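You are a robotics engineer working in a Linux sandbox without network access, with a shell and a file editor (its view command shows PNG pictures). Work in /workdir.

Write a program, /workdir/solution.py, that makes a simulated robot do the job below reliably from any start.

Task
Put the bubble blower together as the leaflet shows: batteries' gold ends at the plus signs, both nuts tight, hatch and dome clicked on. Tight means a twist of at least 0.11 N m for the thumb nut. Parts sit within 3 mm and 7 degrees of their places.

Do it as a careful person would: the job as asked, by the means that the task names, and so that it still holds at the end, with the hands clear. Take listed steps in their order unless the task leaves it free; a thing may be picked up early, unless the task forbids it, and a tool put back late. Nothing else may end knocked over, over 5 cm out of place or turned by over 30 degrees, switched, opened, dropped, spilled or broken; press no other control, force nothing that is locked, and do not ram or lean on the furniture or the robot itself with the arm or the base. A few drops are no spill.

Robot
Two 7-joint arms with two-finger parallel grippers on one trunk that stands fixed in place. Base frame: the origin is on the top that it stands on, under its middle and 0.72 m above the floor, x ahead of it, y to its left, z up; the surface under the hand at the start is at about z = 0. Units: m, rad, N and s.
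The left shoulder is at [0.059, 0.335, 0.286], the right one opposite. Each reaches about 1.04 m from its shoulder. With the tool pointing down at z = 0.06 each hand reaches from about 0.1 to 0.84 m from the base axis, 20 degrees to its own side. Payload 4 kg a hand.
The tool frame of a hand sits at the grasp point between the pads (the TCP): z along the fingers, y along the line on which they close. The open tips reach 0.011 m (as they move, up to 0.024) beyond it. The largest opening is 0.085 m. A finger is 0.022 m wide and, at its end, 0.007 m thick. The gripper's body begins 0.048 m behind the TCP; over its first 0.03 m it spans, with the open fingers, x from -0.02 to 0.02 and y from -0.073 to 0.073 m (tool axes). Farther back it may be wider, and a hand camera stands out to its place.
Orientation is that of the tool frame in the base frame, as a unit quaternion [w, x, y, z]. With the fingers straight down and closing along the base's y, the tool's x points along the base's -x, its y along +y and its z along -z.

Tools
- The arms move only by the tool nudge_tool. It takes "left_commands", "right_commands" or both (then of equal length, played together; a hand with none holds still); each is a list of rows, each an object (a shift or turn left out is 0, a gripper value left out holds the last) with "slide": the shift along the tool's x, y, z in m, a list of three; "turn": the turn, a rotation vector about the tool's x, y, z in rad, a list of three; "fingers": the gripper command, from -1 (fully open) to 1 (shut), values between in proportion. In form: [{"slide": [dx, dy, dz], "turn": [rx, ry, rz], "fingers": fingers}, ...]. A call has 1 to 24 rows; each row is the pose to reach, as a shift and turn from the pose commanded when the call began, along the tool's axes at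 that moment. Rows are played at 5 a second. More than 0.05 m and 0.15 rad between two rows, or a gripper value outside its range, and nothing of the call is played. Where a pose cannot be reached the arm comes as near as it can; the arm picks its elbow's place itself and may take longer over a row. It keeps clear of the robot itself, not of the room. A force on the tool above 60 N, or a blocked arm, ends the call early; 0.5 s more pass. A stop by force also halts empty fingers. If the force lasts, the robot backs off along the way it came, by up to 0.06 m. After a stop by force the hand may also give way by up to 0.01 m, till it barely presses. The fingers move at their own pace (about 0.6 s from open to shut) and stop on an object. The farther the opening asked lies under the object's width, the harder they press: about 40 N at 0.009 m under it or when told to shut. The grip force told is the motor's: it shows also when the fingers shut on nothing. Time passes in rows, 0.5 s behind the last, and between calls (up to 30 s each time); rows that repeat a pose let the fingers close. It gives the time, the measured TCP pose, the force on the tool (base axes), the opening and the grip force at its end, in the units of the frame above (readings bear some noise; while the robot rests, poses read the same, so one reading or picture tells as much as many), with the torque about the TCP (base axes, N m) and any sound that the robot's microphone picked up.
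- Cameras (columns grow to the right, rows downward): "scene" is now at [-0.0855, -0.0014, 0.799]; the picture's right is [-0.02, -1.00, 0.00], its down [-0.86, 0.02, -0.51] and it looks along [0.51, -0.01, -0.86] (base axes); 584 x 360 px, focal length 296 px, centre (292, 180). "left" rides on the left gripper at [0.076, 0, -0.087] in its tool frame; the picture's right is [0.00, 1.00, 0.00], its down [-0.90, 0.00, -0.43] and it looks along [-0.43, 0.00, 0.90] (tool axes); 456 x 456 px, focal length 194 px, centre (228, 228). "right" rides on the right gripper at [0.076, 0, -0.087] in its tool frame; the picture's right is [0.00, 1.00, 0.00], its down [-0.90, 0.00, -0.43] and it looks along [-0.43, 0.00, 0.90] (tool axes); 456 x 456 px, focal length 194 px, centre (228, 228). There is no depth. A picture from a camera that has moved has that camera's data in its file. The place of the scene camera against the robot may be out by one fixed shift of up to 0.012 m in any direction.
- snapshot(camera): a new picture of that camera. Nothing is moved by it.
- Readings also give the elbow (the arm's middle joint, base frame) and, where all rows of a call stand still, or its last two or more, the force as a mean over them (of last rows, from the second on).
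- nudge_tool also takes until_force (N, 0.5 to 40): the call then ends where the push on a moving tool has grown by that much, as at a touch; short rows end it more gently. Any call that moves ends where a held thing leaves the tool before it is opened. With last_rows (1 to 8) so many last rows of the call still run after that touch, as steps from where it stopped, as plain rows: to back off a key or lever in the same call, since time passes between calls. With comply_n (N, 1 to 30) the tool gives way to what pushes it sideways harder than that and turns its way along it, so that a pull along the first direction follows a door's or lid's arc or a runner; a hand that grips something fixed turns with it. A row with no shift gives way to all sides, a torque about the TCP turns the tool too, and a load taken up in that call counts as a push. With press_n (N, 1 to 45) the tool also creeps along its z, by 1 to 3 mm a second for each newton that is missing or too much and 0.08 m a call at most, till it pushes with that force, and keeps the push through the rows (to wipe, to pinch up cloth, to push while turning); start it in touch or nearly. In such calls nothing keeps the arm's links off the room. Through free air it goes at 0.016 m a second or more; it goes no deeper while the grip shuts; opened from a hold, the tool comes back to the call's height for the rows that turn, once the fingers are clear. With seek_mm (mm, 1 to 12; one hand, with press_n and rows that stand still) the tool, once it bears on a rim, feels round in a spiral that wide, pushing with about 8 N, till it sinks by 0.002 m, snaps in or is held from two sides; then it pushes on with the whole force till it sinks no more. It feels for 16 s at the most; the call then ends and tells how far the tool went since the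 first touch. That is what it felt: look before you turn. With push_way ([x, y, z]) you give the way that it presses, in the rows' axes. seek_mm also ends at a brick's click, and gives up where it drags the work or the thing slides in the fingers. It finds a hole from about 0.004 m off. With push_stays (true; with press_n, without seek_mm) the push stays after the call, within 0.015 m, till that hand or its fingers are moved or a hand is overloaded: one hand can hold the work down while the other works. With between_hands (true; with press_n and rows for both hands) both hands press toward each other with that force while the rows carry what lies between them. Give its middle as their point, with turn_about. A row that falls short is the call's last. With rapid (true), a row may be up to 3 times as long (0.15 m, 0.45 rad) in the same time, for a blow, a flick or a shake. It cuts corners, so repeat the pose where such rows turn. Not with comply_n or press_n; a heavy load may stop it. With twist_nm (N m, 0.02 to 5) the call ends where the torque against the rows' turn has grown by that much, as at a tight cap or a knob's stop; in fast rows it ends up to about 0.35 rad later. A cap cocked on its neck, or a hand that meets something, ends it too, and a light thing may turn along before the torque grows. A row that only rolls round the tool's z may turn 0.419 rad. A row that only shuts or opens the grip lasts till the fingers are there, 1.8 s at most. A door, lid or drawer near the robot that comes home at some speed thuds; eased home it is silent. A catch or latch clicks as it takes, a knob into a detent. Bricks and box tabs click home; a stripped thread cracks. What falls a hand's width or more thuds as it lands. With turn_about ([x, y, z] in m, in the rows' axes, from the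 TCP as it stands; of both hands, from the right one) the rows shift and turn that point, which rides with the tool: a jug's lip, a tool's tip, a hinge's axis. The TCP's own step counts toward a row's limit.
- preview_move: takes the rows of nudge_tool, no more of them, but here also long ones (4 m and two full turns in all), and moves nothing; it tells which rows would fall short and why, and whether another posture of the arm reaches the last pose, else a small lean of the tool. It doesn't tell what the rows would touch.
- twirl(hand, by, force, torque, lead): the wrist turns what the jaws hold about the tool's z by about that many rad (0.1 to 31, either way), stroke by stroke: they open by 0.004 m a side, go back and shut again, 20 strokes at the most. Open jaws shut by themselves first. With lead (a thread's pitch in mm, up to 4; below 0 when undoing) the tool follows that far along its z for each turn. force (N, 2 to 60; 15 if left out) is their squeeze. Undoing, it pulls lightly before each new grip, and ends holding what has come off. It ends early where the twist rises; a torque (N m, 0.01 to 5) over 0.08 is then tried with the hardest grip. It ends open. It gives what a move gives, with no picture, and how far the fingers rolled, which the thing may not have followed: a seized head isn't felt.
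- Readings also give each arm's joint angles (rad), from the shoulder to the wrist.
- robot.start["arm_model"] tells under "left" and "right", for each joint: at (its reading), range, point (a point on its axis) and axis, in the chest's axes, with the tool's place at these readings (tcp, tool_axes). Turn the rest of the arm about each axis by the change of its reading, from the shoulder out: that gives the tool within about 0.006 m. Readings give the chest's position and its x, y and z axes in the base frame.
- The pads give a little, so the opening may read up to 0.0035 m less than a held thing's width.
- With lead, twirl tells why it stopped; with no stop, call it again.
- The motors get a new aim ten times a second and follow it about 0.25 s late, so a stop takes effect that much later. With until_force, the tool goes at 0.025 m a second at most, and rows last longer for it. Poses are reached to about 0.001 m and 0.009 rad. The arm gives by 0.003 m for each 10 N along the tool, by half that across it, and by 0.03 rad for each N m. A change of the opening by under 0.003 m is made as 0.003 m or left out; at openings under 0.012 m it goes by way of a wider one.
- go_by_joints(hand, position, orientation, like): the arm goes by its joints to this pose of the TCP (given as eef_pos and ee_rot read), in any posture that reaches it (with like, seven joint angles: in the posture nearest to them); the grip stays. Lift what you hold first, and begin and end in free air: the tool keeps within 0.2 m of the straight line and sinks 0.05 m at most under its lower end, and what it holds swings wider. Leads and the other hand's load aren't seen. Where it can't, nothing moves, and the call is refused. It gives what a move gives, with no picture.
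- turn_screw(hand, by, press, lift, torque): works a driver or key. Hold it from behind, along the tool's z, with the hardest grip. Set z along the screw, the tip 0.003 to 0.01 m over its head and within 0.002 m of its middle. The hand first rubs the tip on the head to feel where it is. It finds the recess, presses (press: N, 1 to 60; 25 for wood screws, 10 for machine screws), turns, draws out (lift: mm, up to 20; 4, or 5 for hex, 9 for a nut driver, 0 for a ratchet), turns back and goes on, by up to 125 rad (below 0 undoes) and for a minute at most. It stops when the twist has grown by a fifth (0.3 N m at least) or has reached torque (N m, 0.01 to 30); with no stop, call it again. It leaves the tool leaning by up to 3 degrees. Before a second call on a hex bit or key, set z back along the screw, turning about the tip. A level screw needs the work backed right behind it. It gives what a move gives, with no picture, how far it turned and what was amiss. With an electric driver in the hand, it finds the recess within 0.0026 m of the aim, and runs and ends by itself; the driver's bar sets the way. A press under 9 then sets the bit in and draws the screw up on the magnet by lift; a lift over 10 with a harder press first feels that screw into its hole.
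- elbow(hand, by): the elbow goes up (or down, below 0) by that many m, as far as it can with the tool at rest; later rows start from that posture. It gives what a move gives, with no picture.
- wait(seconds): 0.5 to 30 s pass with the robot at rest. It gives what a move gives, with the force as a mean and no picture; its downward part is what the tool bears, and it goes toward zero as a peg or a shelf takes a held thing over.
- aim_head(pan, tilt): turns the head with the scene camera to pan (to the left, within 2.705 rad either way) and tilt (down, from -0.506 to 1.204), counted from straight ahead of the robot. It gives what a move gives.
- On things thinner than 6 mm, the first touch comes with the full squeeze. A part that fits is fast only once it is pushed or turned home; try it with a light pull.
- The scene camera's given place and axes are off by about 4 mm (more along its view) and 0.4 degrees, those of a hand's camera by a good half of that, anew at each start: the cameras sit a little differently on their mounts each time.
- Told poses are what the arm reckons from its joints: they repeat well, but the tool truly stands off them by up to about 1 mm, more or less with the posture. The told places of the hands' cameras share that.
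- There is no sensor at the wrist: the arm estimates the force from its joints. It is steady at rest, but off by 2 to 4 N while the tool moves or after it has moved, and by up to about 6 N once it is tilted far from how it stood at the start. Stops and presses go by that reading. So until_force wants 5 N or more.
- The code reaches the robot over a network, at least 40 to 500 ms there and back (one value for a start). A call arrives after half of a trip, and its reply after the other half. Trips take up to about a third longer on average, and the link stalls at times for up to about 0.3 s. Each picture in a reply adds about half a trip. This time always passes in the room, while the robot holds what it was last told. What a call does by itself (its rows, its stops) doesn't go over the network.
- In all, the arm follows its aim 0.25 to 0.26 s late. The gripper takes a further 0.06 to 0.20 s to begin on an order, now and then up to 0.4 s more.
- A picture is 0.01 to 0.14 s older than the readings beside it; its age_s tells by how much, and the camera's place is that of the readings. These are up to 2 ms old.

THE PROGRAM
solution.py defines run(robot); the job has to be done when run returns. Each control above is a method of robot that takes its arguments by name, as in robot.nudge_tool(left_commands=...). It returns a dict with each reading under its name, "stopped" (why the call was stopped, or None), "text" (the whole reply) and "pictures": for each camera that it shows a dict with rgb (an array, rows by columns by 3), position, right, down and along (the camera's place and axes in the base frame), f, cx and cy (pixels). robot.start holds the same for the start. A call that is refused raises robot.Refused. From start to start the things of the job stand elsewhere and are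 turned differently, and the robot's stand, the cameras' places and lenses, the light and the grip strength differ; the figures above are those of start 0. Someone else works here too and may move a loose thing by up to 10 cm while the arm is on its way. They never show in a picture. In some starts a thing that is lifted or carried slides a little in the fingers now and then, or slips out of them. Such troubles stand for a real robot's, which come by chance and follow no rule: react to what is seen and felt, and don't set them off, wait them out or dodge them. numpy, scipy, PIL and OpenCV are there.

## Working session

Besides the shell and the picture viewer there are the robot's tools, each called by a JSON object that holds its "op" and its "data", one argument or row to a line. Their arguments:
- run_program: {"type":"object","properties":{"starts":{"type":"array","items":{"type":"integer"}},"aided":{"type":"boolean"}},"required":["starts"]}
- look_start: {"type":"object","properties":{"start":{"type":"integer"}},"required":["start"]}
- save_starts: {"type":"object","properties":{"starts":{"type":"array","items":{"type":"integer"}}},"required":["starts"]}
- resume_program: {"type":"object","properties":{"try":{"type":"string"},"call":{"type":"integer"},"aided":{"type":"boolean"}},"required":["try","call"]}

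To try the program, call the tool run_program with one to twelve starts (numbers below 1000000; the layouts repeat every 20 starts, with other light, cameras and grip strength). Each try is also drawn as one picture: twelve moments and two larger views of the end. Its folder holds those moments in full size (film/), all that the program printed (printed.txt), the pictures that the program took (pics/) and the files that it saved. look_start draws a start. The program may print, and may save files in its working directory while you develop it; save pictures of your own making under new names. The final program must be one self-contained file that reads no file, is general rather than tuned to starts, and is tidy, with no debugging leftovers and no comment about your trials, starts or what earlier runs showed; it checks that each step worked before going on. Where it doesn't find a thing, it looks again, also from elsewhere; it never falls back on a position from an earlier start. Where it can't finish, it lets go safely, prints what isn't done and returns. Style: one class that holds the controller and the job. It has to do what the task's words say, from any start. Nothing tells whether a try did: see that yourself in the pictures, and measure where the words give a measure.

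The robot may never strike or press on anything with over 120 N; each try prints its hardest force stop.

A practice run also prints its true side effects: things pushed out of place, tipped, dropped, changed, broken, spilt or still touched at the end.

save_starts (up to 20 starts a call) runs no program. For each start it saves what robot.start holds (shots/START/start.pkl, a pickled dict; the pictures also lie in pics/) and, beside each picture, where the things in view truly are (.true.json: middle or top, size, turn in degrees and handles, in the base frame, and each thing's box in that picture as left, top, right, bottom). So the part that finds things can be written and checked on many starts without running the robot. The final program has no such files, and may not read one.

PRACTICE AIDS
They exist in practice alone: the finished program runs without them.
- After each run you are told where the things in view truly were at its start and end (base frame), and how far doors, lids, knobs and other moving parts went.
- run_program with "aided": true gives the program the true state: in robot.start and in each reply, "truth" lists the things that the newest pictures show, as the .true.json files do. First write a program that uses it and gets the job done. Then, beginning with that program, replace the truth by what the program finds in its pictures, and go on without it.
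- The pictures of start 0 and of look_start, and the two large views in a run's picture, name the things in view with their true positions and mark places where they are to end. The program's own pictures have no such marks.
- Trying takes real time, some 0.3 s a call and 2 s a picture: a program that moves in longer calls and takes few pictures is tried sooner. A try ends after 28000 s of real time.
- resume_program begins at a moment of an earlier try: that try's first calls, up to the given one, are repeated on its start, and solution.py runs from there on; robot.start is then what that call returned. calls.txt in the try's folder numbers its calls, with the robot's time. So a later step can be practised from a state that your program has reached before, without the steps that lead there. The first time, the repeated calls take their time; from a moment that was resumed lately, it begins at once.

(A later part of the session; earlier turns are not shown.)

```bash
cd /workdir; cat dev/arm.py dev/grips.py dev/devhooks.py dev/off.py
```

```text
# ---------------------------------------------------------------- the arms and their grippers

HANDS = ("left", "right")
DOWN = np.diag([-1.0, 1.0, -1.0, 1.0])
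WIDEST = 0.085
GIVE = 0.3 * MM  # how far the arm yields along the tool for each newton
LEAFLET_POINTS = np.array([(x, -0.205 - 0.5 * z, z) for x in np.arange(0.3, 0.77, 0.015) for z in np.arange(0, 0.29, 0.015)])
RIM_POINTS = np.vstack([np.linspace((*a, MAT_TOP), (*b, MAT_TOP), 250)
                        for a in MAT for b in ((MAT[0, 0], MAT[1, 1]), (MAT[1, 0], MAT[0, 1]))])


def upright(yaw, tilt=0.0):
    """The tool pointing down with its camera looking along yaw, and leaning that way by tilt."""
    return spin(z=yaw) @ spin(y=-tilt) @ DOWN


def lifted(tool, by):
    """The tool raised in the plane of its pads."""
    way = [0, 0, 1] - tool[2, 1] * tool[:3, 1]
    return shift(*(by * way / way[2])) @ tool


def read_arm(model, chest):
    return Bag(rest=np.array(model["at"]), limits=np.array(model["range"]), points=apply(chest, model["point"]),
               axes=unit(np.array(model["axis"]) @ chest[:3, :3].T),
               tool=chest @ frame(model["tool_axes"], model["tcp"]))


def forward(arm, joints):
    """The tool's pose, and a point and the direction of each joint's axis."""
    pose, points, axes = np.eye(4), [], []
    for point, axis, angle in zip(arm.points, arm.axes, joints - arm.rest):
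        points.append(pose[:3, :3] @ point + pose[:3, 3])
        axes.append(pose[:3, :3] @ axis)
        turn = spin(*(axis * angle))
        turn[:3, 3] = point - turn[:3, :3] @ point
        pose = pose @ turn
    return pose @ arm.tool, np.array(points), np.array(axes)


def follow(arm, joints, target, rounds=12):
    """The nearest joint angles that bring the tool to the target, and whether they do."""
    for _ in range(rounds):
        pose, points, axes = forward(arm, joints)
        error = np.r_[target[:3, 3] - pose[:3, 3], 0.3 * cv2.Rodrigues(target[:3, :3] @ pose[:3, :3].T)[0].ravel()]
        if np.linalg.norm(error) < MM:
            return joints, True
        jacobian = np.vstack([np.cross(axes, pose[:3, 3] - points).T, 0.3 * axes.T])
        step = jacobian.T @ np.linalg.solve(jacobian @ jacobian.T + 2e-4 * np.eye(6), error)
        joints = joints + step * min(1, 0.5 / np.abs(step).max())
    return joints, False


def slack(arm, joints):
    """How far (rad) the joints are from their limits, the elbow from straight, and the links from leaflet and table."""
    points = forward(arm, joints)[1]
    links = np.linspace(points[[1, 3]], points[[3, 5]], 7).reshape(-1, 3)
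    room = min(np.linalg.norm(links[:, None] - LEAFLET_POINTS[::3], axis=2).min(), links[:, 2].min())
    return min((joints - arm.limits[:, 0]).min(), (arm.limits[:, 1] - joints).min(), joints[3] - 0.2, 10 * (room - 0.09))


def posture(arm, target):
    """The elbow-up joint angles for a pose of the tool, and their slack (below zero if out of reach)."""
    wrist = apply(target @ inverse(arm.tool), arm.points[5]) - arm.points[1]
    if np.linalg.norm(wrist) > np.linalg.norm(np.diff(arm.points[[1, 3, 5]], axis=0), axis=1).sum():
        return arm.rest, -1.0
    joints = np.array([0, 0.5, 0, 1.6, 0, 1.0, 0])
    joints[0] = math.atan2(wrist[1], wrist[0]) * arm.axes[0, 2]
    pose, _, axes = forward(arm, joints)
    joints[6] = swing_and_roll(pose, target)[1] * np.sign(axes[6] @ pose[:3, 2])
    joints, reached = follow(arm, joints, target)
    joints[6] = wrap(joints[6])
    return joints, slack(arm, joints) if reached else -1.0


def swing_and_roll(start, end):
    """The turn from one pose to another, as a swing of the tool's z and a roll about it."""
    axis = np.cross(start[:3, 2], end[:3, 2])
    swing = unit(axis) * math.atan2(np.linalg.norm(axis), start[:3, 2] @ end[:3, 2])
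    return swing, yaw_of(inverse(spin(*swing) @ start) @ end)


def line(start, end, step=0.045, laps=0):
    """Evenly spaced poses from start to end. Laps add whole turns to the roll."""
    swing, roll = swing_and_roll(start, end)
    roll += 2 * math.pi * laps
    way = end[:3, 3] - start[:3, 3]
    count = math.ceil(max(np.linalg.norm(way) / step, math.hypot(np.linalg.norm(swing), roll) / 0.135, 1))
    poses = []
    for share in np.arange(1, count + 1) / count:
        poses.append(spin(*(share * swing)) @ start @ spin(z=share * roll))
        poses[-1][:3, 3] = start[:3, 3] + share * way
    return poses


def tip_of(width):
    """How far the fingertips reach beyond the TCP at an opening."""
    return math.sqrt(0.0575 ** 2 - (width / 2 - 0.0057) ** 2) - 0.033


def gripper_boxes(width):
    """Boxes (low and high corner, tool's frame) round one half of the hand; the other half mirrors them."""
    half, tip = width / 2 / MM, tip_of(width) / MM
    return MM * np.array([
        [(-11, half, tip - 38), (11, half + 8, tip)], [(-7.5, half, tip - 38), (7.5, half + 13.5, tip - 6)],
        [(-15, half - 1, tip - 60), (15, half + 18, tip - 36)], [(-15, half, -50), (15, half + 36, tip - 42)],
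        [(-20, 0, -100), (20, 73, -48)], [(-54, 0, -125), (40, 40, -82)], [(40, 0, -130), (102, 18, -82)],
        [(-46, 0, -172), (88, 52, -125)], [(-48, 0, -360), (48, 48, -172)]])


def box_distance(boxes, points):
    """The least distance from the points to the boxes (0.03 at most), below zero if one lies inside."""
    near = points[((points > boxes[:, 0].min(0) - 0.03) & (points < boxes[:, 1].max(0) + 0.03)).all(1), None]
    beyond = np.maximum(boxes[:, 0] - near, near - boxes[:, 1])
    return (np.linalg.norm(np.maximum(beyond, 0), axis=2) + np.minimum(beyond.max(2), 0)).min(initial=0.03)


def clearance(tool, width, points):
    local = apply(inverse(tool), points)
    local[:, 1] = np.abs(local[:, 1])
    boxes = gripper_boxes(width)
    return min(box_distance(boxes[:2], local), box_distance(boxes[2:5], local), box_distance(boxes[5:], local))


def lowest(tool, width):
    """The height of the hand's lowest point."""
    boxes = gripper_boxes(width)
    up = tool[2, :3] * [1, -np.sign(tool[2, 1]), 1]
    return tool[2, 3] + (boxes * up).min(1).sum(1).min()


def above_ground(tool, width):
    """Whether the fingers, and with more to spare the rest of the hand, are clear of the mat and the table."""
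    boxes = gripper_boxes(width)
    corners = np.stack([boxes[:, ends, range(3)] for ends in itertools.product((0, 1), repeat=3)], 1)
    corners = apply(tool, np.hstack([corners, corners * [1, -1, 1]]))
    heights = (corners[..., 2] - MAT_TOP * inside(MAT, corners, -1.5 * MM)).min(1)
    return heights[:2].min() > 1.4 * MM and heights[2:].min() > 5 * MM


def tube(start, end, radius):
    """Points on a cylinder round a line."""
    length = np.linalg.norm(end - start)
    axes = np.linalg.svd((end - start)[None])[2]
    middles = np.linspace(start, end, 2 + int(length / 0.025))
    return (middles[:, None] + ring(radius, 14) @ axes[1:]).reshape(-1, 3)


def gripper_mesh(width):
    """What the fingers and their links hide from the hand's own camera."""
    half, tip = width / 2 / MM, tip_of(width) / MM
    links = np.array([(half - 0.5, tip - 38), (8, -70), (8, -100), (75, -100), (75, -60), (half + 34, tip - 41),
                      (half + 14, tip - 37)])
    pad = np.array([(-11, -38), (11, -38), (11, -2), (9, 0), (-9, 0), (-11, -2)]) + [0, tip]
    solids = [block(30, 84, -100, -48, BLACK)]
    for side in (np.eye(4), spin(z=math.pi)):
        solids += [prism(pad, -half - 7.2, -half, SLATE, side @ spin(x=math.pi / 2)),
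                   prism(rect(14, 6, 0, half + 10.2), tip - 38, tip - 6, BLACK, side),
                   prism(links, -14, 14, BLACK, side @ frame([(0, 1, 0), (0, 0, 1), (1, 0, 0)], (0, 0, 0)))]
    return build(solids)


# ---------------------------------------------------------------- ways of holding a part

LEANS = np.arange(-60, 46, 3) * DEG


def holds(mesh, tilt):
    """Poses of the tool in a part's frame that grip it for putting in, leaning about the line of closing."""
    for way in mesh.grips:
        for yaw, height in itertools.product(way.yaws, way.heights):
            corner = -np.sign(tilt) * min(1, abs(tilt) / 0.5) * 7 * MM
            pose = upright(yaw, tilt) @ shift(x=corner, z=4 * MM - tip_of(way.width))
            pose = shift(way.x, way.y, height - lowest(pose, way.width)) @ pose
            yield Bag(hold=pose, width=way.width, centre=np.array([way.x, way.y, height]),
                      cost=abs(tilt) / (12 * DEG) + 0.15 * (height - way.heights[0]) / MM)


def askew(mesh, downs):
    """How far from upright the mesh is (rad) with each of these directions of its own pointing down."""
    if mesh.rolls == 0:
        return np.arcsin(np.minimum(1, np.abs(downs[..., 0])))
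    return np.arccos(np.clip(-downs[..., 2] if mesh.rolls == 1 else np.abs(downs[..., 2]), -1, 1))


def releases(mesh, turn, places, width):
    """For a tool with this turn and each of these places on a part: the lean at which to set the part down,
    how askew it then lies, and the cost, which grows with that and with how far it has to tip and drop."""
    downs = np.column_stack([np.sin(LEANS), 0 * LEANS, np.cos(LEANS)]) @ turn.T
    nearness = downs @ mesh.rests.T
    left = askew(mesh, mesh.rests[nearness.argmax(1)])
    reach = np.array([2 * MM - lowest(upright(0, lean), width) for lean in LEANS])
    drops = np.maximum(0, places @ downs.T + reach - (mesh.corners @ downs.T).max(0))
    costs = 20 * left + np.arccos(np.minimum(1, nearness.max(1))) / (7 * DEG) + drops / (1.5 * MM) + (LEANS / 0.55) ** 2
    return LEANS[costs.argmin(1)], left[costs.argmin(1)], costs.min(1)


def pinches_along(mesh, pose, pinch, turn):
    """The holds with one turn of the tool (the part's frame) whose pads cover enough of a pinch, cheapest first."""
    centre, tip = pinch.patch.mean(0), tip_of(pinch.width)
    patch = (pinch.patch - centre) @ turn
    steps = np.array([(x, 0, z - tip) for x in np.arange(-21, 22, 3) * MM for z in np.arange(-12, 16, 2) * MM])
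    under = (np.abs(patch[:, 0] - steps[:, :1]) < 9.5 * MM) & (patch[:, 2] < steps[:, 2:] + tip - 1.5 * MM)
    places, cover = centre + steps @ turn.T, under.sum(1)
    feet = apply(pose, places)[:, 2] + lowest(frame((pose[:3, :3] @ turn).T, (0, 0, 0)), pinch.width)
    usable = (cover >= pinch.least) & (feet > 1.4 * MM)
    places, cover, under = places[usable], cover[usable], under[usable]
    lever = np.linalg.norm(((under @ pinch.patch / cover[:, None] - mesh.middle) @ turn)[:, ::2], axis=1)
    _, left, costs = releases(mesh, turn, places, pinch.width)
    costs += 4 * np.sqrt(pinch.least / cover) + lever / (6 * MM) + np.linalg.norm(steps[usable] + [0, 0, tip], axis=1) / 0.02
    return [Bag(hold=frame(turn.T, places[k]), width=pinch.width, centre=centre, cost=costs[k], askew=left[k])
            for k in np.argsort(costs)[:30]]


def pinches(mesh, pose):
    """Holds that pick a part up however it lies and set it down more upright, grouped by the turn of the tool."""
    groups = []
    for pinch in mesh.pinches:
        for closing in np.vstack([pinch.ways, -pinch.ways]) @ pose[:3, :3].T:
            down = unit(closing[2] * closing - [0, 0, 1])
            for lean in LEANS[::5] if abs(closing[2]) < 0.6 else []:
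                turn = pose[:3, :3].T @ np.column_stack([np.cross(closing, down), closing, down]) @ spin(y=-lean)[:3, :3]
                groups.append(pinches_along(mesh, pose, pinch, turn))
                for way in groups[-1]:
                    way.cost += (lean / 0.55) ** 2 + 6 * abs(closing[2])
    return sorted(filter(None, groups), key=lambda group: group[0].cost)

import pickle, time, traceback, os
TRUE = {"body": "bubble blower body", "cover": "bubble blower cover", "switch": "toy switch", "speaker": "toy speaker", "motor": "toy motor", "nozzle": "bubble nozzle", "tank": "soap tank", "pump": "soap pump", "trigger": "toy trigger", "fan": "fan wheel", "small gear": "small gear", "large gear": "large gear", "battery": "battery", "nut": "thumb nut", "dome": "gold dome", "hatch": "battery hatch"}
np.set_printoptions(suppress=True, linewidth=200, legacy="1.25")
LOG = open("log.txt", "w")

class Dev(Assembler):
    shots, fits, last_truth = [], [], []
    def log(self, *a):
        print(f"[{self.state.get('t', 0):.0f}|{self.robot.n}]", *a, file=LOG, flush=True)
    def extra(self):
        return {k: v for k, v in self.state.items() if not k.startswith(("left_", "right_", "chest", "head")) and k not in ("t", "text", "pictures", "truth", "stopped") and "joints allow" not in k}
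    def say(self, T):
        return f"{(T[:3, 3] * 1000).round(1)} yaw {yaw_of(T if T[2, 2] > 0 else T @ DOWN) / DEG:.1f} tilt {tilt_of(T if T[2, 2] > 0 else T @ DOWN) / DEG:.1f}"
    def seen(self, view, reply):
        view.n = len(self.shots)
        self.last_truth = reply.get("truth") or []
        self.shots.append(dict(picture=reply["pictures"][self.hand], hand=self.hand, tool=view.tool, width=self.width, truth=reply.get("truth"), call=self.robot.n, mount=self.mounts.get(self.hand)))
    def truth(self, name):
        b = [t for t in self.last_truth if t["name"] == TRUE["body"]]
        if not b: return ""
        B = shift(*b[0]["centre"]) @ spin(z=b[0]["yaw"] * DEG) @ shift(*-self.shapes["body"].middle)
        return [((apply(inverse(B), t["centre"]) * 1000).round(1).tolist(), round(wrap(t["yaw"] - b[0]["yaw"], 360)), t["tilt"]) for t in self.last_truth if t["name"] == TRUE[name]]
    def show(self, label, views, mesh, pose, others, *extra):
        self.log("  ", label, mesh.name, f"#{views[-1].n if views else None}/{len(views)}", self.say(pose), *[round(e, 2) if isinstance(e, float) else e for e in extra])
        self.fits.append(dict(label=label, views=[v.n for v in views], name=mesh.name, pose=pose, others=[(getattr(m, 'name', None), p) for m, p in others], extra=extra))
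    def found(self, find, finds, views):
        c = middle_of(find)
        T = [t for v in views for t in self.shots[v.n]["truth"] or [] if t["name"] == TRUE[find.mesh.name]]
        t = min(T, key=lambda t: np.linalg.norm(c - t["centre"]), default=None)
        rest = sorted(((round(f.score), round(tilt_of(f.pose) / DEG)) for f in finds if f.mesh is find.mesh and f is not find and np.linalg.norm(middle_of(f) - c) < 0.015 and differ(f.mesh, f.pose, find.pose) > 0.4), reverse=True)[:2]
        self.show("found", best_views(views, c, 0.02), find.mesh, find.pose, self.others(find), find.share, round(find.score), rest, find.step, t and f"err {((c - t['centre']) * 1000).round(1)} true tilt {t['tilt']} yaw {t['yaw']}")
    def trace(self):
        traceback.print_exc(file=LOG)
    def snap(self):
        keep = {k: v for k, v in vars(self).items() if k not in ("robot", "shapes", "things", "body", "load", "state", "checkpoints", "shots", "fits")}
        return pickle.dumps(dict(things=[(t.mesh.name, {k: v for k, v in vars(t).items() if k != 'mesh'}) for t in self.things], vars=keep, state={k: v for k, v in self.state.items() if k != "pictures"}))
    def restore(self, robot, blob):
        c = pickle.loads(blob)
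        self.robot, self.shapes, self.load, self.state = robot, catalogue(), None, c["state"]
        vars(self).update(c["vars"])
        self.things = [Bag(mesh=self.shapes[n], **v) for n, v in c["things"]]
        self.body = [t for t in self.things if t.mesh.name in ("body", "closed toy")][0]
    def checkpoint(self, step):
        self.checkpoints[self.robot.n] = self.snap()
        self.log("CHECKPOINT", step, LEAFLET[step][0], "cpu", round(time.process_time()))
        if step >= STOP: raise SystemExit
        pass
    def save(self):
        pickle.dump(dict(shots=self.shots, fits=self.fits, checkpoints=self.checkpoints), open("shots.pkl", "wb"))
    if QUICK:
      def tighten(self):
        self.load = None
        return True

class Counter:
    def __init__(self, robot, n=0): self.r, self.n, self.start, self.Refused = robot, n, robot.start, robot.Refused
    def __getattr__(self, k):
        def call(**kw):
            r = getattr(self.r, k)(**kw); self.n += 1
            for key in r:
                if "sound" in key or "heard" in key: print(f"[{r.get('t', 0):.0f}|{self.n}] SOUND", k, key, r[key], file=LOG, flush=True)
            return r
        return call

def run(robot):
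    t0, c0 = time.time(), time.process_time()
    try:
        if RESUME:
            job = Dev.__new__(Dev); job.checkpoints = {}
            job.restore(Counter(robot, RESUME[1]), RESUME[2])
            job.work = job.assemble
        else:
            job = Dev(Counter(robot)); job.checkpoints = {}
        if EXPERIMENT: job.work = lambda: experiment(job)
        job.run()
        end = "end"
    except SystemExit:
        end = "halted"
    except Exception as e:
        traceback.print_exc(file=LOG); end = repr(e)
    LOG.flush()
    job.save()
    print(end, "sim", round(job.state["t"]), "wall", round(time.time() - t0), "cpu", round(time.process_time() - c0))
"""offline access to checkpoints"""
import sys, pickle, os, numpy as np, time
os.chdir('/tmp')
mods=[m for m in ('geo','shapes','see','find','arm','grips','job') if os.path.exists(f'/workdir/dev/{m}.py')]
QUICK=False;RESUME=None;STOP=99;EXPERIMENT=False
for m in mods+['devhooks']: exec(compile(open(f'/workdir/dev/{m}.py').read(),f'/workdir/dev/{m}.py','exec'))
LOG=sys.stdout
sys.path.insert(0,'/workdir/dev')
from util import bright, crop, sheet
SH=catalogue()
def load(run): return pickle.load(open(f'/workdir/runs/{run}/shots.pkl','rb'))
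def job_at(run,call):
    j=Dev.__new__(Dev); j.restore(Bag(n=call),load(run)['checkpoints'][call]); return j
def view_of(s):
    v=make_view(s['picture'], s['mount'] if s['mount'] is not None else np.eye(4)); v.tool=s['tool']; v.screens=[(gripper_mesh(s['width']),s['tool']),(FIXTURES,np.eye(4))]; return v
def tile(v, mesh, pose, others=(), label='', size=380, r=None, at=None, gain=1.4):
    c=project(v, apply(pose,mesh.corners)); mid=(c.min(0)+c.max(0))/2 if at is None else project(v,apply(pose,np.array(at)*MM))
    r=r or min(228,max(30,(c.max(0)-c.min(0)).max()*0.7))
    im=crop(bright(np.clip(v.rgb,0,255),gain),mid,r,size).copy()
    m=edge_marks(v,mesh,pose,others); _,px,_=place_marks(v,m,pose)
    for p in (px-mid)*size/(2*r)+size/2: cv2.circle(im,(int(round(p[0]*4)),int(round(p[1]*4))),4,(255,0,255),-1,cv2.LINE_AA,2)
    cv2.putText(im,label,(3,14),0,0.45,(255,0,0),1); return im
def getfit(D,n,lab):
    f=[f for f in D['fits'] if f['views'] and f['views'][-1]==n and f['label']==lab][0]
    return view_of(D['shots'][n]), SH[f['name']], f['pose'], [(SH[a],p) for a,p in f['others'] if a]
def truth_of(D, idx=None):
    """union of the truth over shots -> list of (name, entry)"""
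    out=[]
    for s in (D['shots'] if idx is None else [D['shots'][i] for i in idx]):
        for t in s['truth'] or []:
            n=[k for k,v in TRUE.items() if v==t['name']]
            if n and not any(m==n[0] and (m not in('nut','battery') or np.linalg.norm(np.subtract(u['centre'],t['centre']))<0.012) for m,u in out): out.append((n[0],t))
    return out
def true_pose(n,t): return shift(*t["centre"][:2], t["foot_top_z"][0]) @ spin(z=t["yaw"] * DEG) @ shift(*-SH[n].middle[:2])
```

```bash
cd /workdir; sed -n 1,400p dev/job.py
```

```text
# ---------------------------------------------------------------- the job

SWEEP = [(0.52, -0.07, 0), (0.68, -0.07, 15), (0.84, -0.05, 32), (0.84, 0.12, 38), (0.67, 0.13, 22), (0.52, 0.15, 8),
         (0.36, 0.15, 0), (0.19, 0.15, -15), (0.19, -0.07, -22), (0.36, -0.07, -10)]
TURNS = np.array([0, 30, -30, 60, -60, 90, -90, 135, -135, 180]) * DEG
THREAD_PITCH = 0.8
SNUG, TIGHT, JUST_TIGHT = 0.08, 0.15, 0.125
MOST_TRIES = 24


def middle_of(thing):
    return apply(thing.pose, thing.mesh.middle)


def overlap(one, other):
    """Whether two things claim the same room."""
    depths = [box_distance(a.mesh.box[None], apply(inverse(a.pose), [middle_of(b)])) for a, b in ((one, other), (other, one))]
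    return min(depths) < 2 * MM


class Assembler:
    """Finds the parts of the bubble blower and puts them together as the leaflet shows.

    A thing has a mesh, a pose and the leaflet's step that it fulfils (None while it is loose). The body's step
    is the last one that is sealed inside it.
    """

    def __init__(self, robot):
        self.robot = robot
        chest = frame(robot.start["chest axes"], robot.start["chest position"])
        self.arms = {hand: read_arm(robot.start["arm_model"][hand], chest) for hand in HANDS}
        self.shapes = catalogue()
        self.body = Bag(mesh=self.shapes["body"], pose=np.eye(4), step=-1)
        self.things, self.leads, self.shunned = [], [], []
        self.hand, self.load, self.heard = None, None, ""
        self.tools, self.mounts, self.eyes = {}, {}, {hand: [] for hand in HANDS}
        self.note(robot.start)
        for hand in HANDS:
            self.eyes[hand].append(step_of(inverse(self.tools[hand]) @ told_pose(robot.start["pictures"][hand])))

    # ------------------------------------------------------------ moving

    def note(self, reply):
        """Takes in a reply's readings, and notices a load that has slipped out."""
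        self.state = reply
        self.heard += str(reply.get("heard") or "")
        for hand in HANDS:
            w, x, y, z = reply[hand + "_ee_rot"]
            self.tools[hand] = frame(Rotation.from_quat([x, y, z, w]).as_matrix().T, reply[hand + "_eef_pos"])
        self.carry()
        if self.load and (self.width < self.load.width - 4 * MM or "left the tool" in str(reply["stopped"])):
            self.log("SLIP", self.load.thing.mesh.name, self.say(self.load.thing.pose))  # dev
            self.lose(self.load.thing)
            self.load = None

    def carry(self):
        if self.load:
            self.load.thing.pose = self.tool @ self.load.pose

    @property
    def tool(self):
        return self.tools[self.hand]

    @property
    def width(self):
        return self.state[self.hand + "_width"]

    def joints(self, hand):
        return np.array(self.state[hand + "_joint angles"])

    def play(self, poses, width=None, **options):
        """Plays poses of the working hand as rows. Tells whether all of them ran and the load, if any, is still held."""
        load = self.load
        fingers = {} if width is None else {"fingers": float(np.clip(1 - 2 * width / WIDEST, -1, 1))}
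        for batch in np.array_split(poses, math.ceil(len(poses) / 24)):
            steps = [step_of(inverse(self.tool) @ pose).tolist() for pose in batch]
            rows = [{"slide": step[:3], "turn": step[3:], **fingers} for step in steps]
            self.note(self.robot.nudge_tool(**{self.hand + "_commands": rows}, **options))
            if self.state["stopped"] or self.load is not load:
                self.log("stopped", self.state["stopped"])  # dev
                return False
        return True

    def glide(self, target, step=0.02, **options):
        return self.play(line(self.tool, target, step), **options)

    def set_fingers(self, width):
        self.play([self.tool], width)

    def obstacles(self, hand, without=None):
        """Points on the things, the mat's rim and the leaflet, and on widened hulls of the trunk and the other arm."""
        skipped = (without, self.load and self.load.thing)
        clouds = [apply(thing.pose, thing.mesh.cloud) for thing in self.things
                  if not any(thing is other for other in skipped)]
        clouds += [tube(np.zeros(3), np.array([0, 0, 0.08]), 0.06), tube(np.zeros(3), np.array([0, 0, 0.8]), 0.045)]
        for name, arm in self.arms.items():
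            tool, points, _ = forward(arm, self.joints(name))
            chain = [points[0] * [1, 1, 0], points[1]]
            if name != hand:
                chain += [points[3], points[5], tool[:3, 3]] if name != self.hand else [points[1] + [0, 0, 0.4]]
            clouds += [tube(a, b, 0.07) for a, b in zip(chain, chain[1:])]
        return np.vstack(clouds + [RIM_POINTS, LEAFLET_POINTS])

    def room_at(self, tool, width, points):
        """The clearance of the working hand and of what it holds."""
        room = min(clearance(tool, width, points), self.foot_at(tool, width) - 2 * MAT_TOP)
        if self.load:
            local = apply(inverse(tool @ self.load.pose), points)
            room = min(room, box_distance(self.load.thing.mesh.box[None], local))
        return room

    def foot_at(self, tool, width):
        """The height of the lowest point of the working hand or of what it holds."""
        foot = lowest(tool, width)
        return min(foot, apply(tool @ self.load.pose, self.load.thing.mesh.corners)[:, 2].min()) if self.load else foot

    def runs(self, poses):
        """Whether the working arm can follow these poses from where it stands."""
        arm, joints = self.arms[self.hand], self.joints(self.hand)
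        needed = min(0.03, slack(arm, joints) - 0.02)
        for pose in poses:
            joints, reached = follow(arm, joints, pose)
            if not reached or slack(arm, joints) < needed:
                return False
        return True

    def route(self, target, width):
        """Legs up, across and down that keep the hand and its load clear of everything, or None."""
        points, start = self.obstacles(self.hand), self.tool
        widths = {round(self.width, 3), round(width, 3)}
        step = 0.03 if self.load else 0.048
        long_way = -1 if swing_and_roll(start, target)[1] > 0 else 1
        centre = np.array([0.4, 0.4 * self.arms[self.hand].points[0, 1]])
        for detour, level in itertools.product((False, True), (0.044, 0.052, 0.062, 0.075, 0.1, 0.15)):
            first, last = [raised(pose, max(0, level - self.foot_at(pose, width))) for pose in (start, target)]
            ends = [first.copy(), last.copy()]
            for pose in ends if detour else []:
                pose[:3, 3] = *centre, max(first[2, 3], last[2, 3])
            for laps in (0, long_way):
                across = line(*ends, step, laps)
                if detour:
                    across = line(first, ends[0], step) + across + line(ends[1], last, step)
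                probes = [pose for a, b in zip([first] + across, across) for pose in line(a, b, 0.016)]
                legs = [line(start, first, 0.02) if first[2, 3] > start[2, 3] + 2 * MM else [], across,
                        line(last, target, 0.02) if last[2, 3] > target[2, 3] + 2 * MM else []]
                if self.runs(sum(legs, [])) and all(self.room_at(pose, opening, points) > 7 * MM
                                                    for pose in probes for opening in widths):
                    return legs
        return None

    def straighten(self):
        """Brings a drifted elbow back up. An empty arm that has swung over goes by its joints, high above the table."""
        hand = self.hand
        self.note(self.robot.elbow(hand=hand, by=0.3))
        if abs(self.joints(hand)[2]) > 1.4 and not self.load and self.glide(raised(self.tool, 0.36 - self.tool[2, 3]), 0.045):
            self.log("untwist", self.joints(hand).round(2))  # dev
            self.note(self.robot.go_by_joints(hand=hand, position=self.state[hand + "_eef_pos"],
                                              orientation=self.state[hand + "_ee_rot"],
                                              like=posture(self.arms[hand], self.tool)[0].tolist()))

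    def travel(self, targets, width=None):
        """Takes the working hand to the first of these poses that has a route, setting its fingers on the way.
        Tells whether it got there."""
        load, joints = self.load, self.joints(self.hand)
        targets = list(itertools.islice(targets, 3))
        drifted = abs(joints[2]) > 0.6 and abs(joints[1]) > 0.2
        for afresh, target in itertools.product((True,) if drifted else (False, True), targets):
            if afresh and target is targets[0]:
                self.log("elbow", joints.round(2), drifted)  # dev
                self.straighten()
            legs = self.load is load and self.route(target, self.width if width is None else width)
            if legs:
                break
        else:
            self.log("no route", [self.say(target) for target in targets])  # dev
            return False
        up, across, down = legs
        if up and not self.play(up):
            return False
        if self.load and len(across) > 2:
            across = line(self.tool, across[0], 0.016) + across[1:-1] + line(across[-2], across[-1], 0.016)
        if self.play(across + (across[-1:] + down if down else []), width):
            miss = step_of(inverse(self.tool) @ target)
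            self.log("MISS", miss.round(3), self.joints(self.hand)) if np.linalg.norm(miss[:3]) > 5 * MM or np.linalg.norm(miss[3:]) > 2 * DEG else None  # dev
            return np.linalg.norm(miss[:3]) < 5 * MM and np.linalg.norm(miss[3:]) < 2 * DEG
        return False

    def park(self):
        side = np.sign(self.arms[self.hand].points[0, 1])
        spots = [shift(0.48, 0.55 * side, 0.36) @ upright(side * yaw * DEG) for yaw in (40, 80, 120)]
        if not any(self.travel(spots[k:], WIDEST) for k in range(3)):
            raise RuntimeError(f"the {self.hand} hand cannot get out of the way")

    def use(self, hand):
        """Makes this the working hand, with the other one out of the way."""
        if hand != self.hand:
            self.hand = HANDS[1 - HANDS.index(hand)]
            self.park()
            self.hand = hand

    # ------------------------------------------------------------ looking

    def eye(self, hand):
        """The told pose of a hand's camera in its tool's frame."""
        return stepped(np.mean(self.eyes[hand], 0))

    def look(self):
        """A view from the working hand. The camera's told place also gives the tool's pose more finely."""
        reply = self.robot.snapshot(camera=self.hand)
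        view = make_view(reply["pictures"][self.hand], self.mounts.get(self.hand, np.eye(4)))
        if self.hand not in self.mounts:
            self.eyes[self.hand].append(step_of(inverse(self.tool) @ view.told))
        view.tool = self.tools[self.hand] = view.told @ inverse(self.eye(self.hand))
        view.screens = [(gripper_mesh(self.width), view.tool), (FIXTURES, np.eye(4))]
        self.carry()
        self.seen(view, reply)  # dev
        return view

    def look_from(self, targets):
        """A list with the view from the first of these poses that the hand gets to; empty if there is none."""
        return [self.look()] if self.travel(targets, None if self.load else WIDEST) else []

    def viewpoint(self, point, distance, yaw, tilt):
        """The tool's pose that puts a point in the free upper part of the picture."""
        pose, eye = upright(yaw, tilt), self.eye(self.hand)
        return shift(*(point - apply(pose @ eye, distance * unit(np.array([0, -0.35, 1]))))) @ pose

    def aims(self, place, point):
        """Poses of the tool that put its camera at a place, with a point in the free part of the picture."""
        eye, points = self.eye(self.hand), self.obstacles(self.hand)
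        for turn, tilt in sorted(itertools.product(TURNS, np.array([0, 15, -15, 30, 45]) * DEG),
                                 key=lambda option: abs(option[0]) + 3 * abs(option[1])):
            pose = upright(yaw_of(self.tool @ DOWN) + turn, tilt)
            pose = shift(*(place - apply(pose, eye[:3, 3]))) @ pose
            right, down, along = apply(inverse(pose @ eye), point)
            if abs(right) < 0.75 * along and -0.85 * along < down < 0 and self.strain(self.hand, pose, WIDEST, points, 0.01):
                yield pose

    def circle(self, point, count=4, height=0.165):
        """Views of a point from several sides, the first from well round from where the camera is."""
        views, camera = [], apply(self.tool, self.eye(self.hand)[:3, 3])
        for x, y in ring(0.08, 4, phase=math.atan2(*(camera - point)[1::-1]) + 135 * DEG):
            if len(views) < count:
                views += self.look_from(self.aims(point + [x, y, height], point))
        return views

    def tours(self):
        """Sets of views in which to search: the whole bench from above, then each part of it from all sides."""
        yield sum((self.look_from([self.viewpoint(np.array([x, y, 0.0]), 0.27, 0, tilt * DEG)]) for x, y, tilt in SWEEP), [])
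        if self.things:
            yield self.circle(middle_of(self.body))
        for x, y in itertools.product((0.2, 0.42, 0.64, 0.84), (-0.08, 0.2)):
            yield self.circle(np.array([x, y, 0.02]), height=0.2)

    def around(self, point, radius, without=None):
        """The things near a ball, which may hide what is in it or stand behind that."""
        return [(thing.mesh, thing.pose) for thing in self.things if thing is not without
                and np.linalg.norm((middle_of(thing) - point)[:2]) < radius + thing.mesh.radius + 0.03]

    def others(self, thing):
        return self.around(middle_of(thing), thing.mesh.radius, thing)

    # ------------------------------------------------------------ keeping track of the body

    def place_body(self, pose):
        moved, self.body.pose = pose @ inverse(self.body.pose), pose
        for thing in self.things:
            if thing.step is not None and thing is not self.body:
                thing.pose = moved @ thing.pose

    def refit_body(self, views, sigmas=spread(3, 1, 0.2, 1.5), rounds=COARSE):
        pose, share = fit(views, self.body.mesh, self.body.pose, sigmas, self.others(self.body), rounds)
        self.show("body", views, self.body.mesh, pose, self.others(self.body), share, self.say(inverse(self.body.pose) @ pose))  # dev
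        if share > 0.55:
            self.place_body(pose)
        return share > 0.55

    def find_body(self, tours):
        """Finds the body in the first set of views that shows it, and gives that set."""
        for views in tours:
            for view in views:
                explain(view, [(thing.mesh, thing.pose) for thing in self.things if thing.step is None])
            find = max(locate_shell(views, self.body.mesh, [MAT_TOP]), key=lambda find: find.share, default=None)
            self.log("find body", find and (self.say(find.pose), round(find.share, 2)))  # dev
            if find and find.share > 0.5:
                self.place_body(rested(find.mesh, find.pose))
                return views
        raise RuntimeError("the body is nowhere to be seen")

    def refind_body(self, views):
        self.find_body(itertools.chain([views], map(self.circle, [middle_of(self.body)]), self.tours()))

    def calibrate(self):
        """Looks at the body from several sides to find how the working hand's camera sits on its mount."""
        body, arm = self.body, self.arms[self.hand]
        for _ in range(3):
            views, point = [], middle_of(body)
            outward = math.atan2(*(point - arm.points[0])[1::-1])
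            for turn, tilt in ((35, 20), (110, 0), (200, -12)):
                target = self.viewpoint(point, 0.2, outward + np.sign(arm.points[0, 1]) * turn * DEG, tilt * DEG)
                target = shift(*(0.05 * target[:3, 0] * [-1, -1, 0])) @ target
                for _ in range(6):
                    if posture(arm, target)[1] < 0.1:
                        target = shift(*(0.025 * unit((arm.points[0] - point) * [1, 1, 0]))) @ target
                views += self.look_from([target])
            views += self.circle(point, 3 - len(views))
            pose, mount, share = fit_mount(views, body.mesh, raised(body.pose, MAT_TOP - body.pose[2, 3]),
                                           spread(4, 0.3, 0.1, 2), self.others(body))
            self.log("mount", self.hand, len(views), self.say(mount), round(share, 2))  # dev
            self.show("cal", views, body.mesh, pose, self.others(body))  # dev
            if len(views) > 1 and share > 0.55:
                self.mounts[self.hand] = mount
                return self.place_body(pose)
            self.refind_body(views)
        raise RuntimeError("the body does not show clearly")

    # ------------------------------------------------------------ keeping track of the parts

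    def steps_left(self):
        done = [thing.step for thing in self.things]
        return [step for step in range(self.body.step + 1, len(LEAFLET)) if step not in done]

    def loose(self, name):
        """The loose things of a kind, the one nearest to the body first."""
        return sorted((thing for thing in self.things if thing.mesh.name == name and thing.step is None),
                      key=lambda thing: np.linalg.norm(middle_of(thing) - middle_of(self.body)))

    def missing(self):
        """The kinds of which more are needed than are known."""
        names = [LEAFLET[step][0] for step in self.steps_left()]
        return [name for name in self.shapes if names.count(name) > len(self.loose(name))]

    def lose(self, thing):
        """Forgets a thing, but for a lead to where it was."""
        self.things = [other for other in self.things if other is not thing]
        self.leads.append(np.r_[middle_of(thing)[:2], 0.012 + 0.3 * thing.mesh.radius])

    def sits(self, thing, step, slop=2.6 * MM):
        """Whether a thing is in the place of one of the leaflet's steps."""
        (name, place), mesh = LEAFLET[step], thing.mesh
        offset = righted(mesh, inverse(self.body.pose @ place) @ thing.pose)
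        twist = wrap(yaw_of(offset), 2 * math.pi / mesh.seats) if mesh.seats < 3 else 0
        return (name == mesh.name and np.linalg.norm(apply(offset, mesh.middle) - mesh.middle) < slop
                and max(tilt_of(offset), abs(twist)) < 5.5 * DEG)

    def file(self, thing, pose):
        """Notes a thing's measured pose, and the step that it fulfils by lying there."""
        thing.pose = pose
        thing.step = next((step for step in range(COVER_STEP + 1) if self.sits(thing, step)), None)
        if thing.step is None:
            thing.pose = rested(thing.mesh, pose)

    def confirm(self, thing, views):
        """Measures a thing anew if the views show its place well. Loses it if it is not there."""
        mesh, others = thing.mesh, self.others(thing)
        views = best_views(views, middle_of(thing), min(mesh.radius, 0.04), 3, 0.6)
        if len(views) > 1 and paint_share(views, mesh, thing.pose, others)[0] > 400:
            pose, share = fit(views, mesh, thing.pose, spread(1.5, 1.5, 2, 5), others, COARSE if thing.step is None else FINE)
            self.show("confirm", views, mesh, pose, others, share, paint_share(views, mesh, pose, others)[1], self.say(inverse(thing.pose) @ pose))  # dev
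            if share > 0.48 and paint_share(views, mesh, pose, others)[1] > 0.25:
                self.file(thing, pose)
            else:
                self.log("NOT CONFIRMED", mesh.name)  # dev
                self.lose(thing)

    def discover(self, views, names):
        """Looks in the views for things of these kinds, lying in any way."""
        known = [] if names == ["cover"] else [(thing.mesh, thing.pose) for thing in self.things]
        relief, finds = relief_of(known), []
        for view in views:
            explain(view, known)
        for mesh in map(self.shapes.get, names):
            if mesh.name == "cover":
                finds += locate_shell(views, mesh, (MAT_TOP, 0.02, 0.04))
            else:
                for spot in likely_spots(views, mesh, relief, 5):
                    finds += locate(views, mesh, spot, relief, self.around(spot, mesh.radius))
        for find in sorted(finds, key=lambda find: -find.score):
            taken = any(overlap(find, thing) for thing in self.things if max(thing.mesh.radius, find.mesh.radius) < 0.1)
            if find.share > 0.52 and find.score > 25 and find.mesh.name in self.missing() and not taken:
                self.file(find, find.pose)
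                self.things.append(find)
                self.found(find, finds, views)  # dev

    def take_stock(self, views):
        """Checks the known things against the views, and looks in them for those that are missing."""
        if not views:
            return
        if "cover" in self.missing():
            self.discover(views, ["cover"])
        body = self.body
        near = best_views(views, middle_of(body), 0.04, 3, 0.6)
        if paint_share(near, body.mesh, body.pose, self.others(body))[0] > 12000 and not self.refit_body(near):
            self.refind_body(views)
        for thing in self.things:
            if thing is not body and (thing.step is None or thing.step < COVER_STEP):
                self.confirm(thing, views)
        for grey in (False, True):
```

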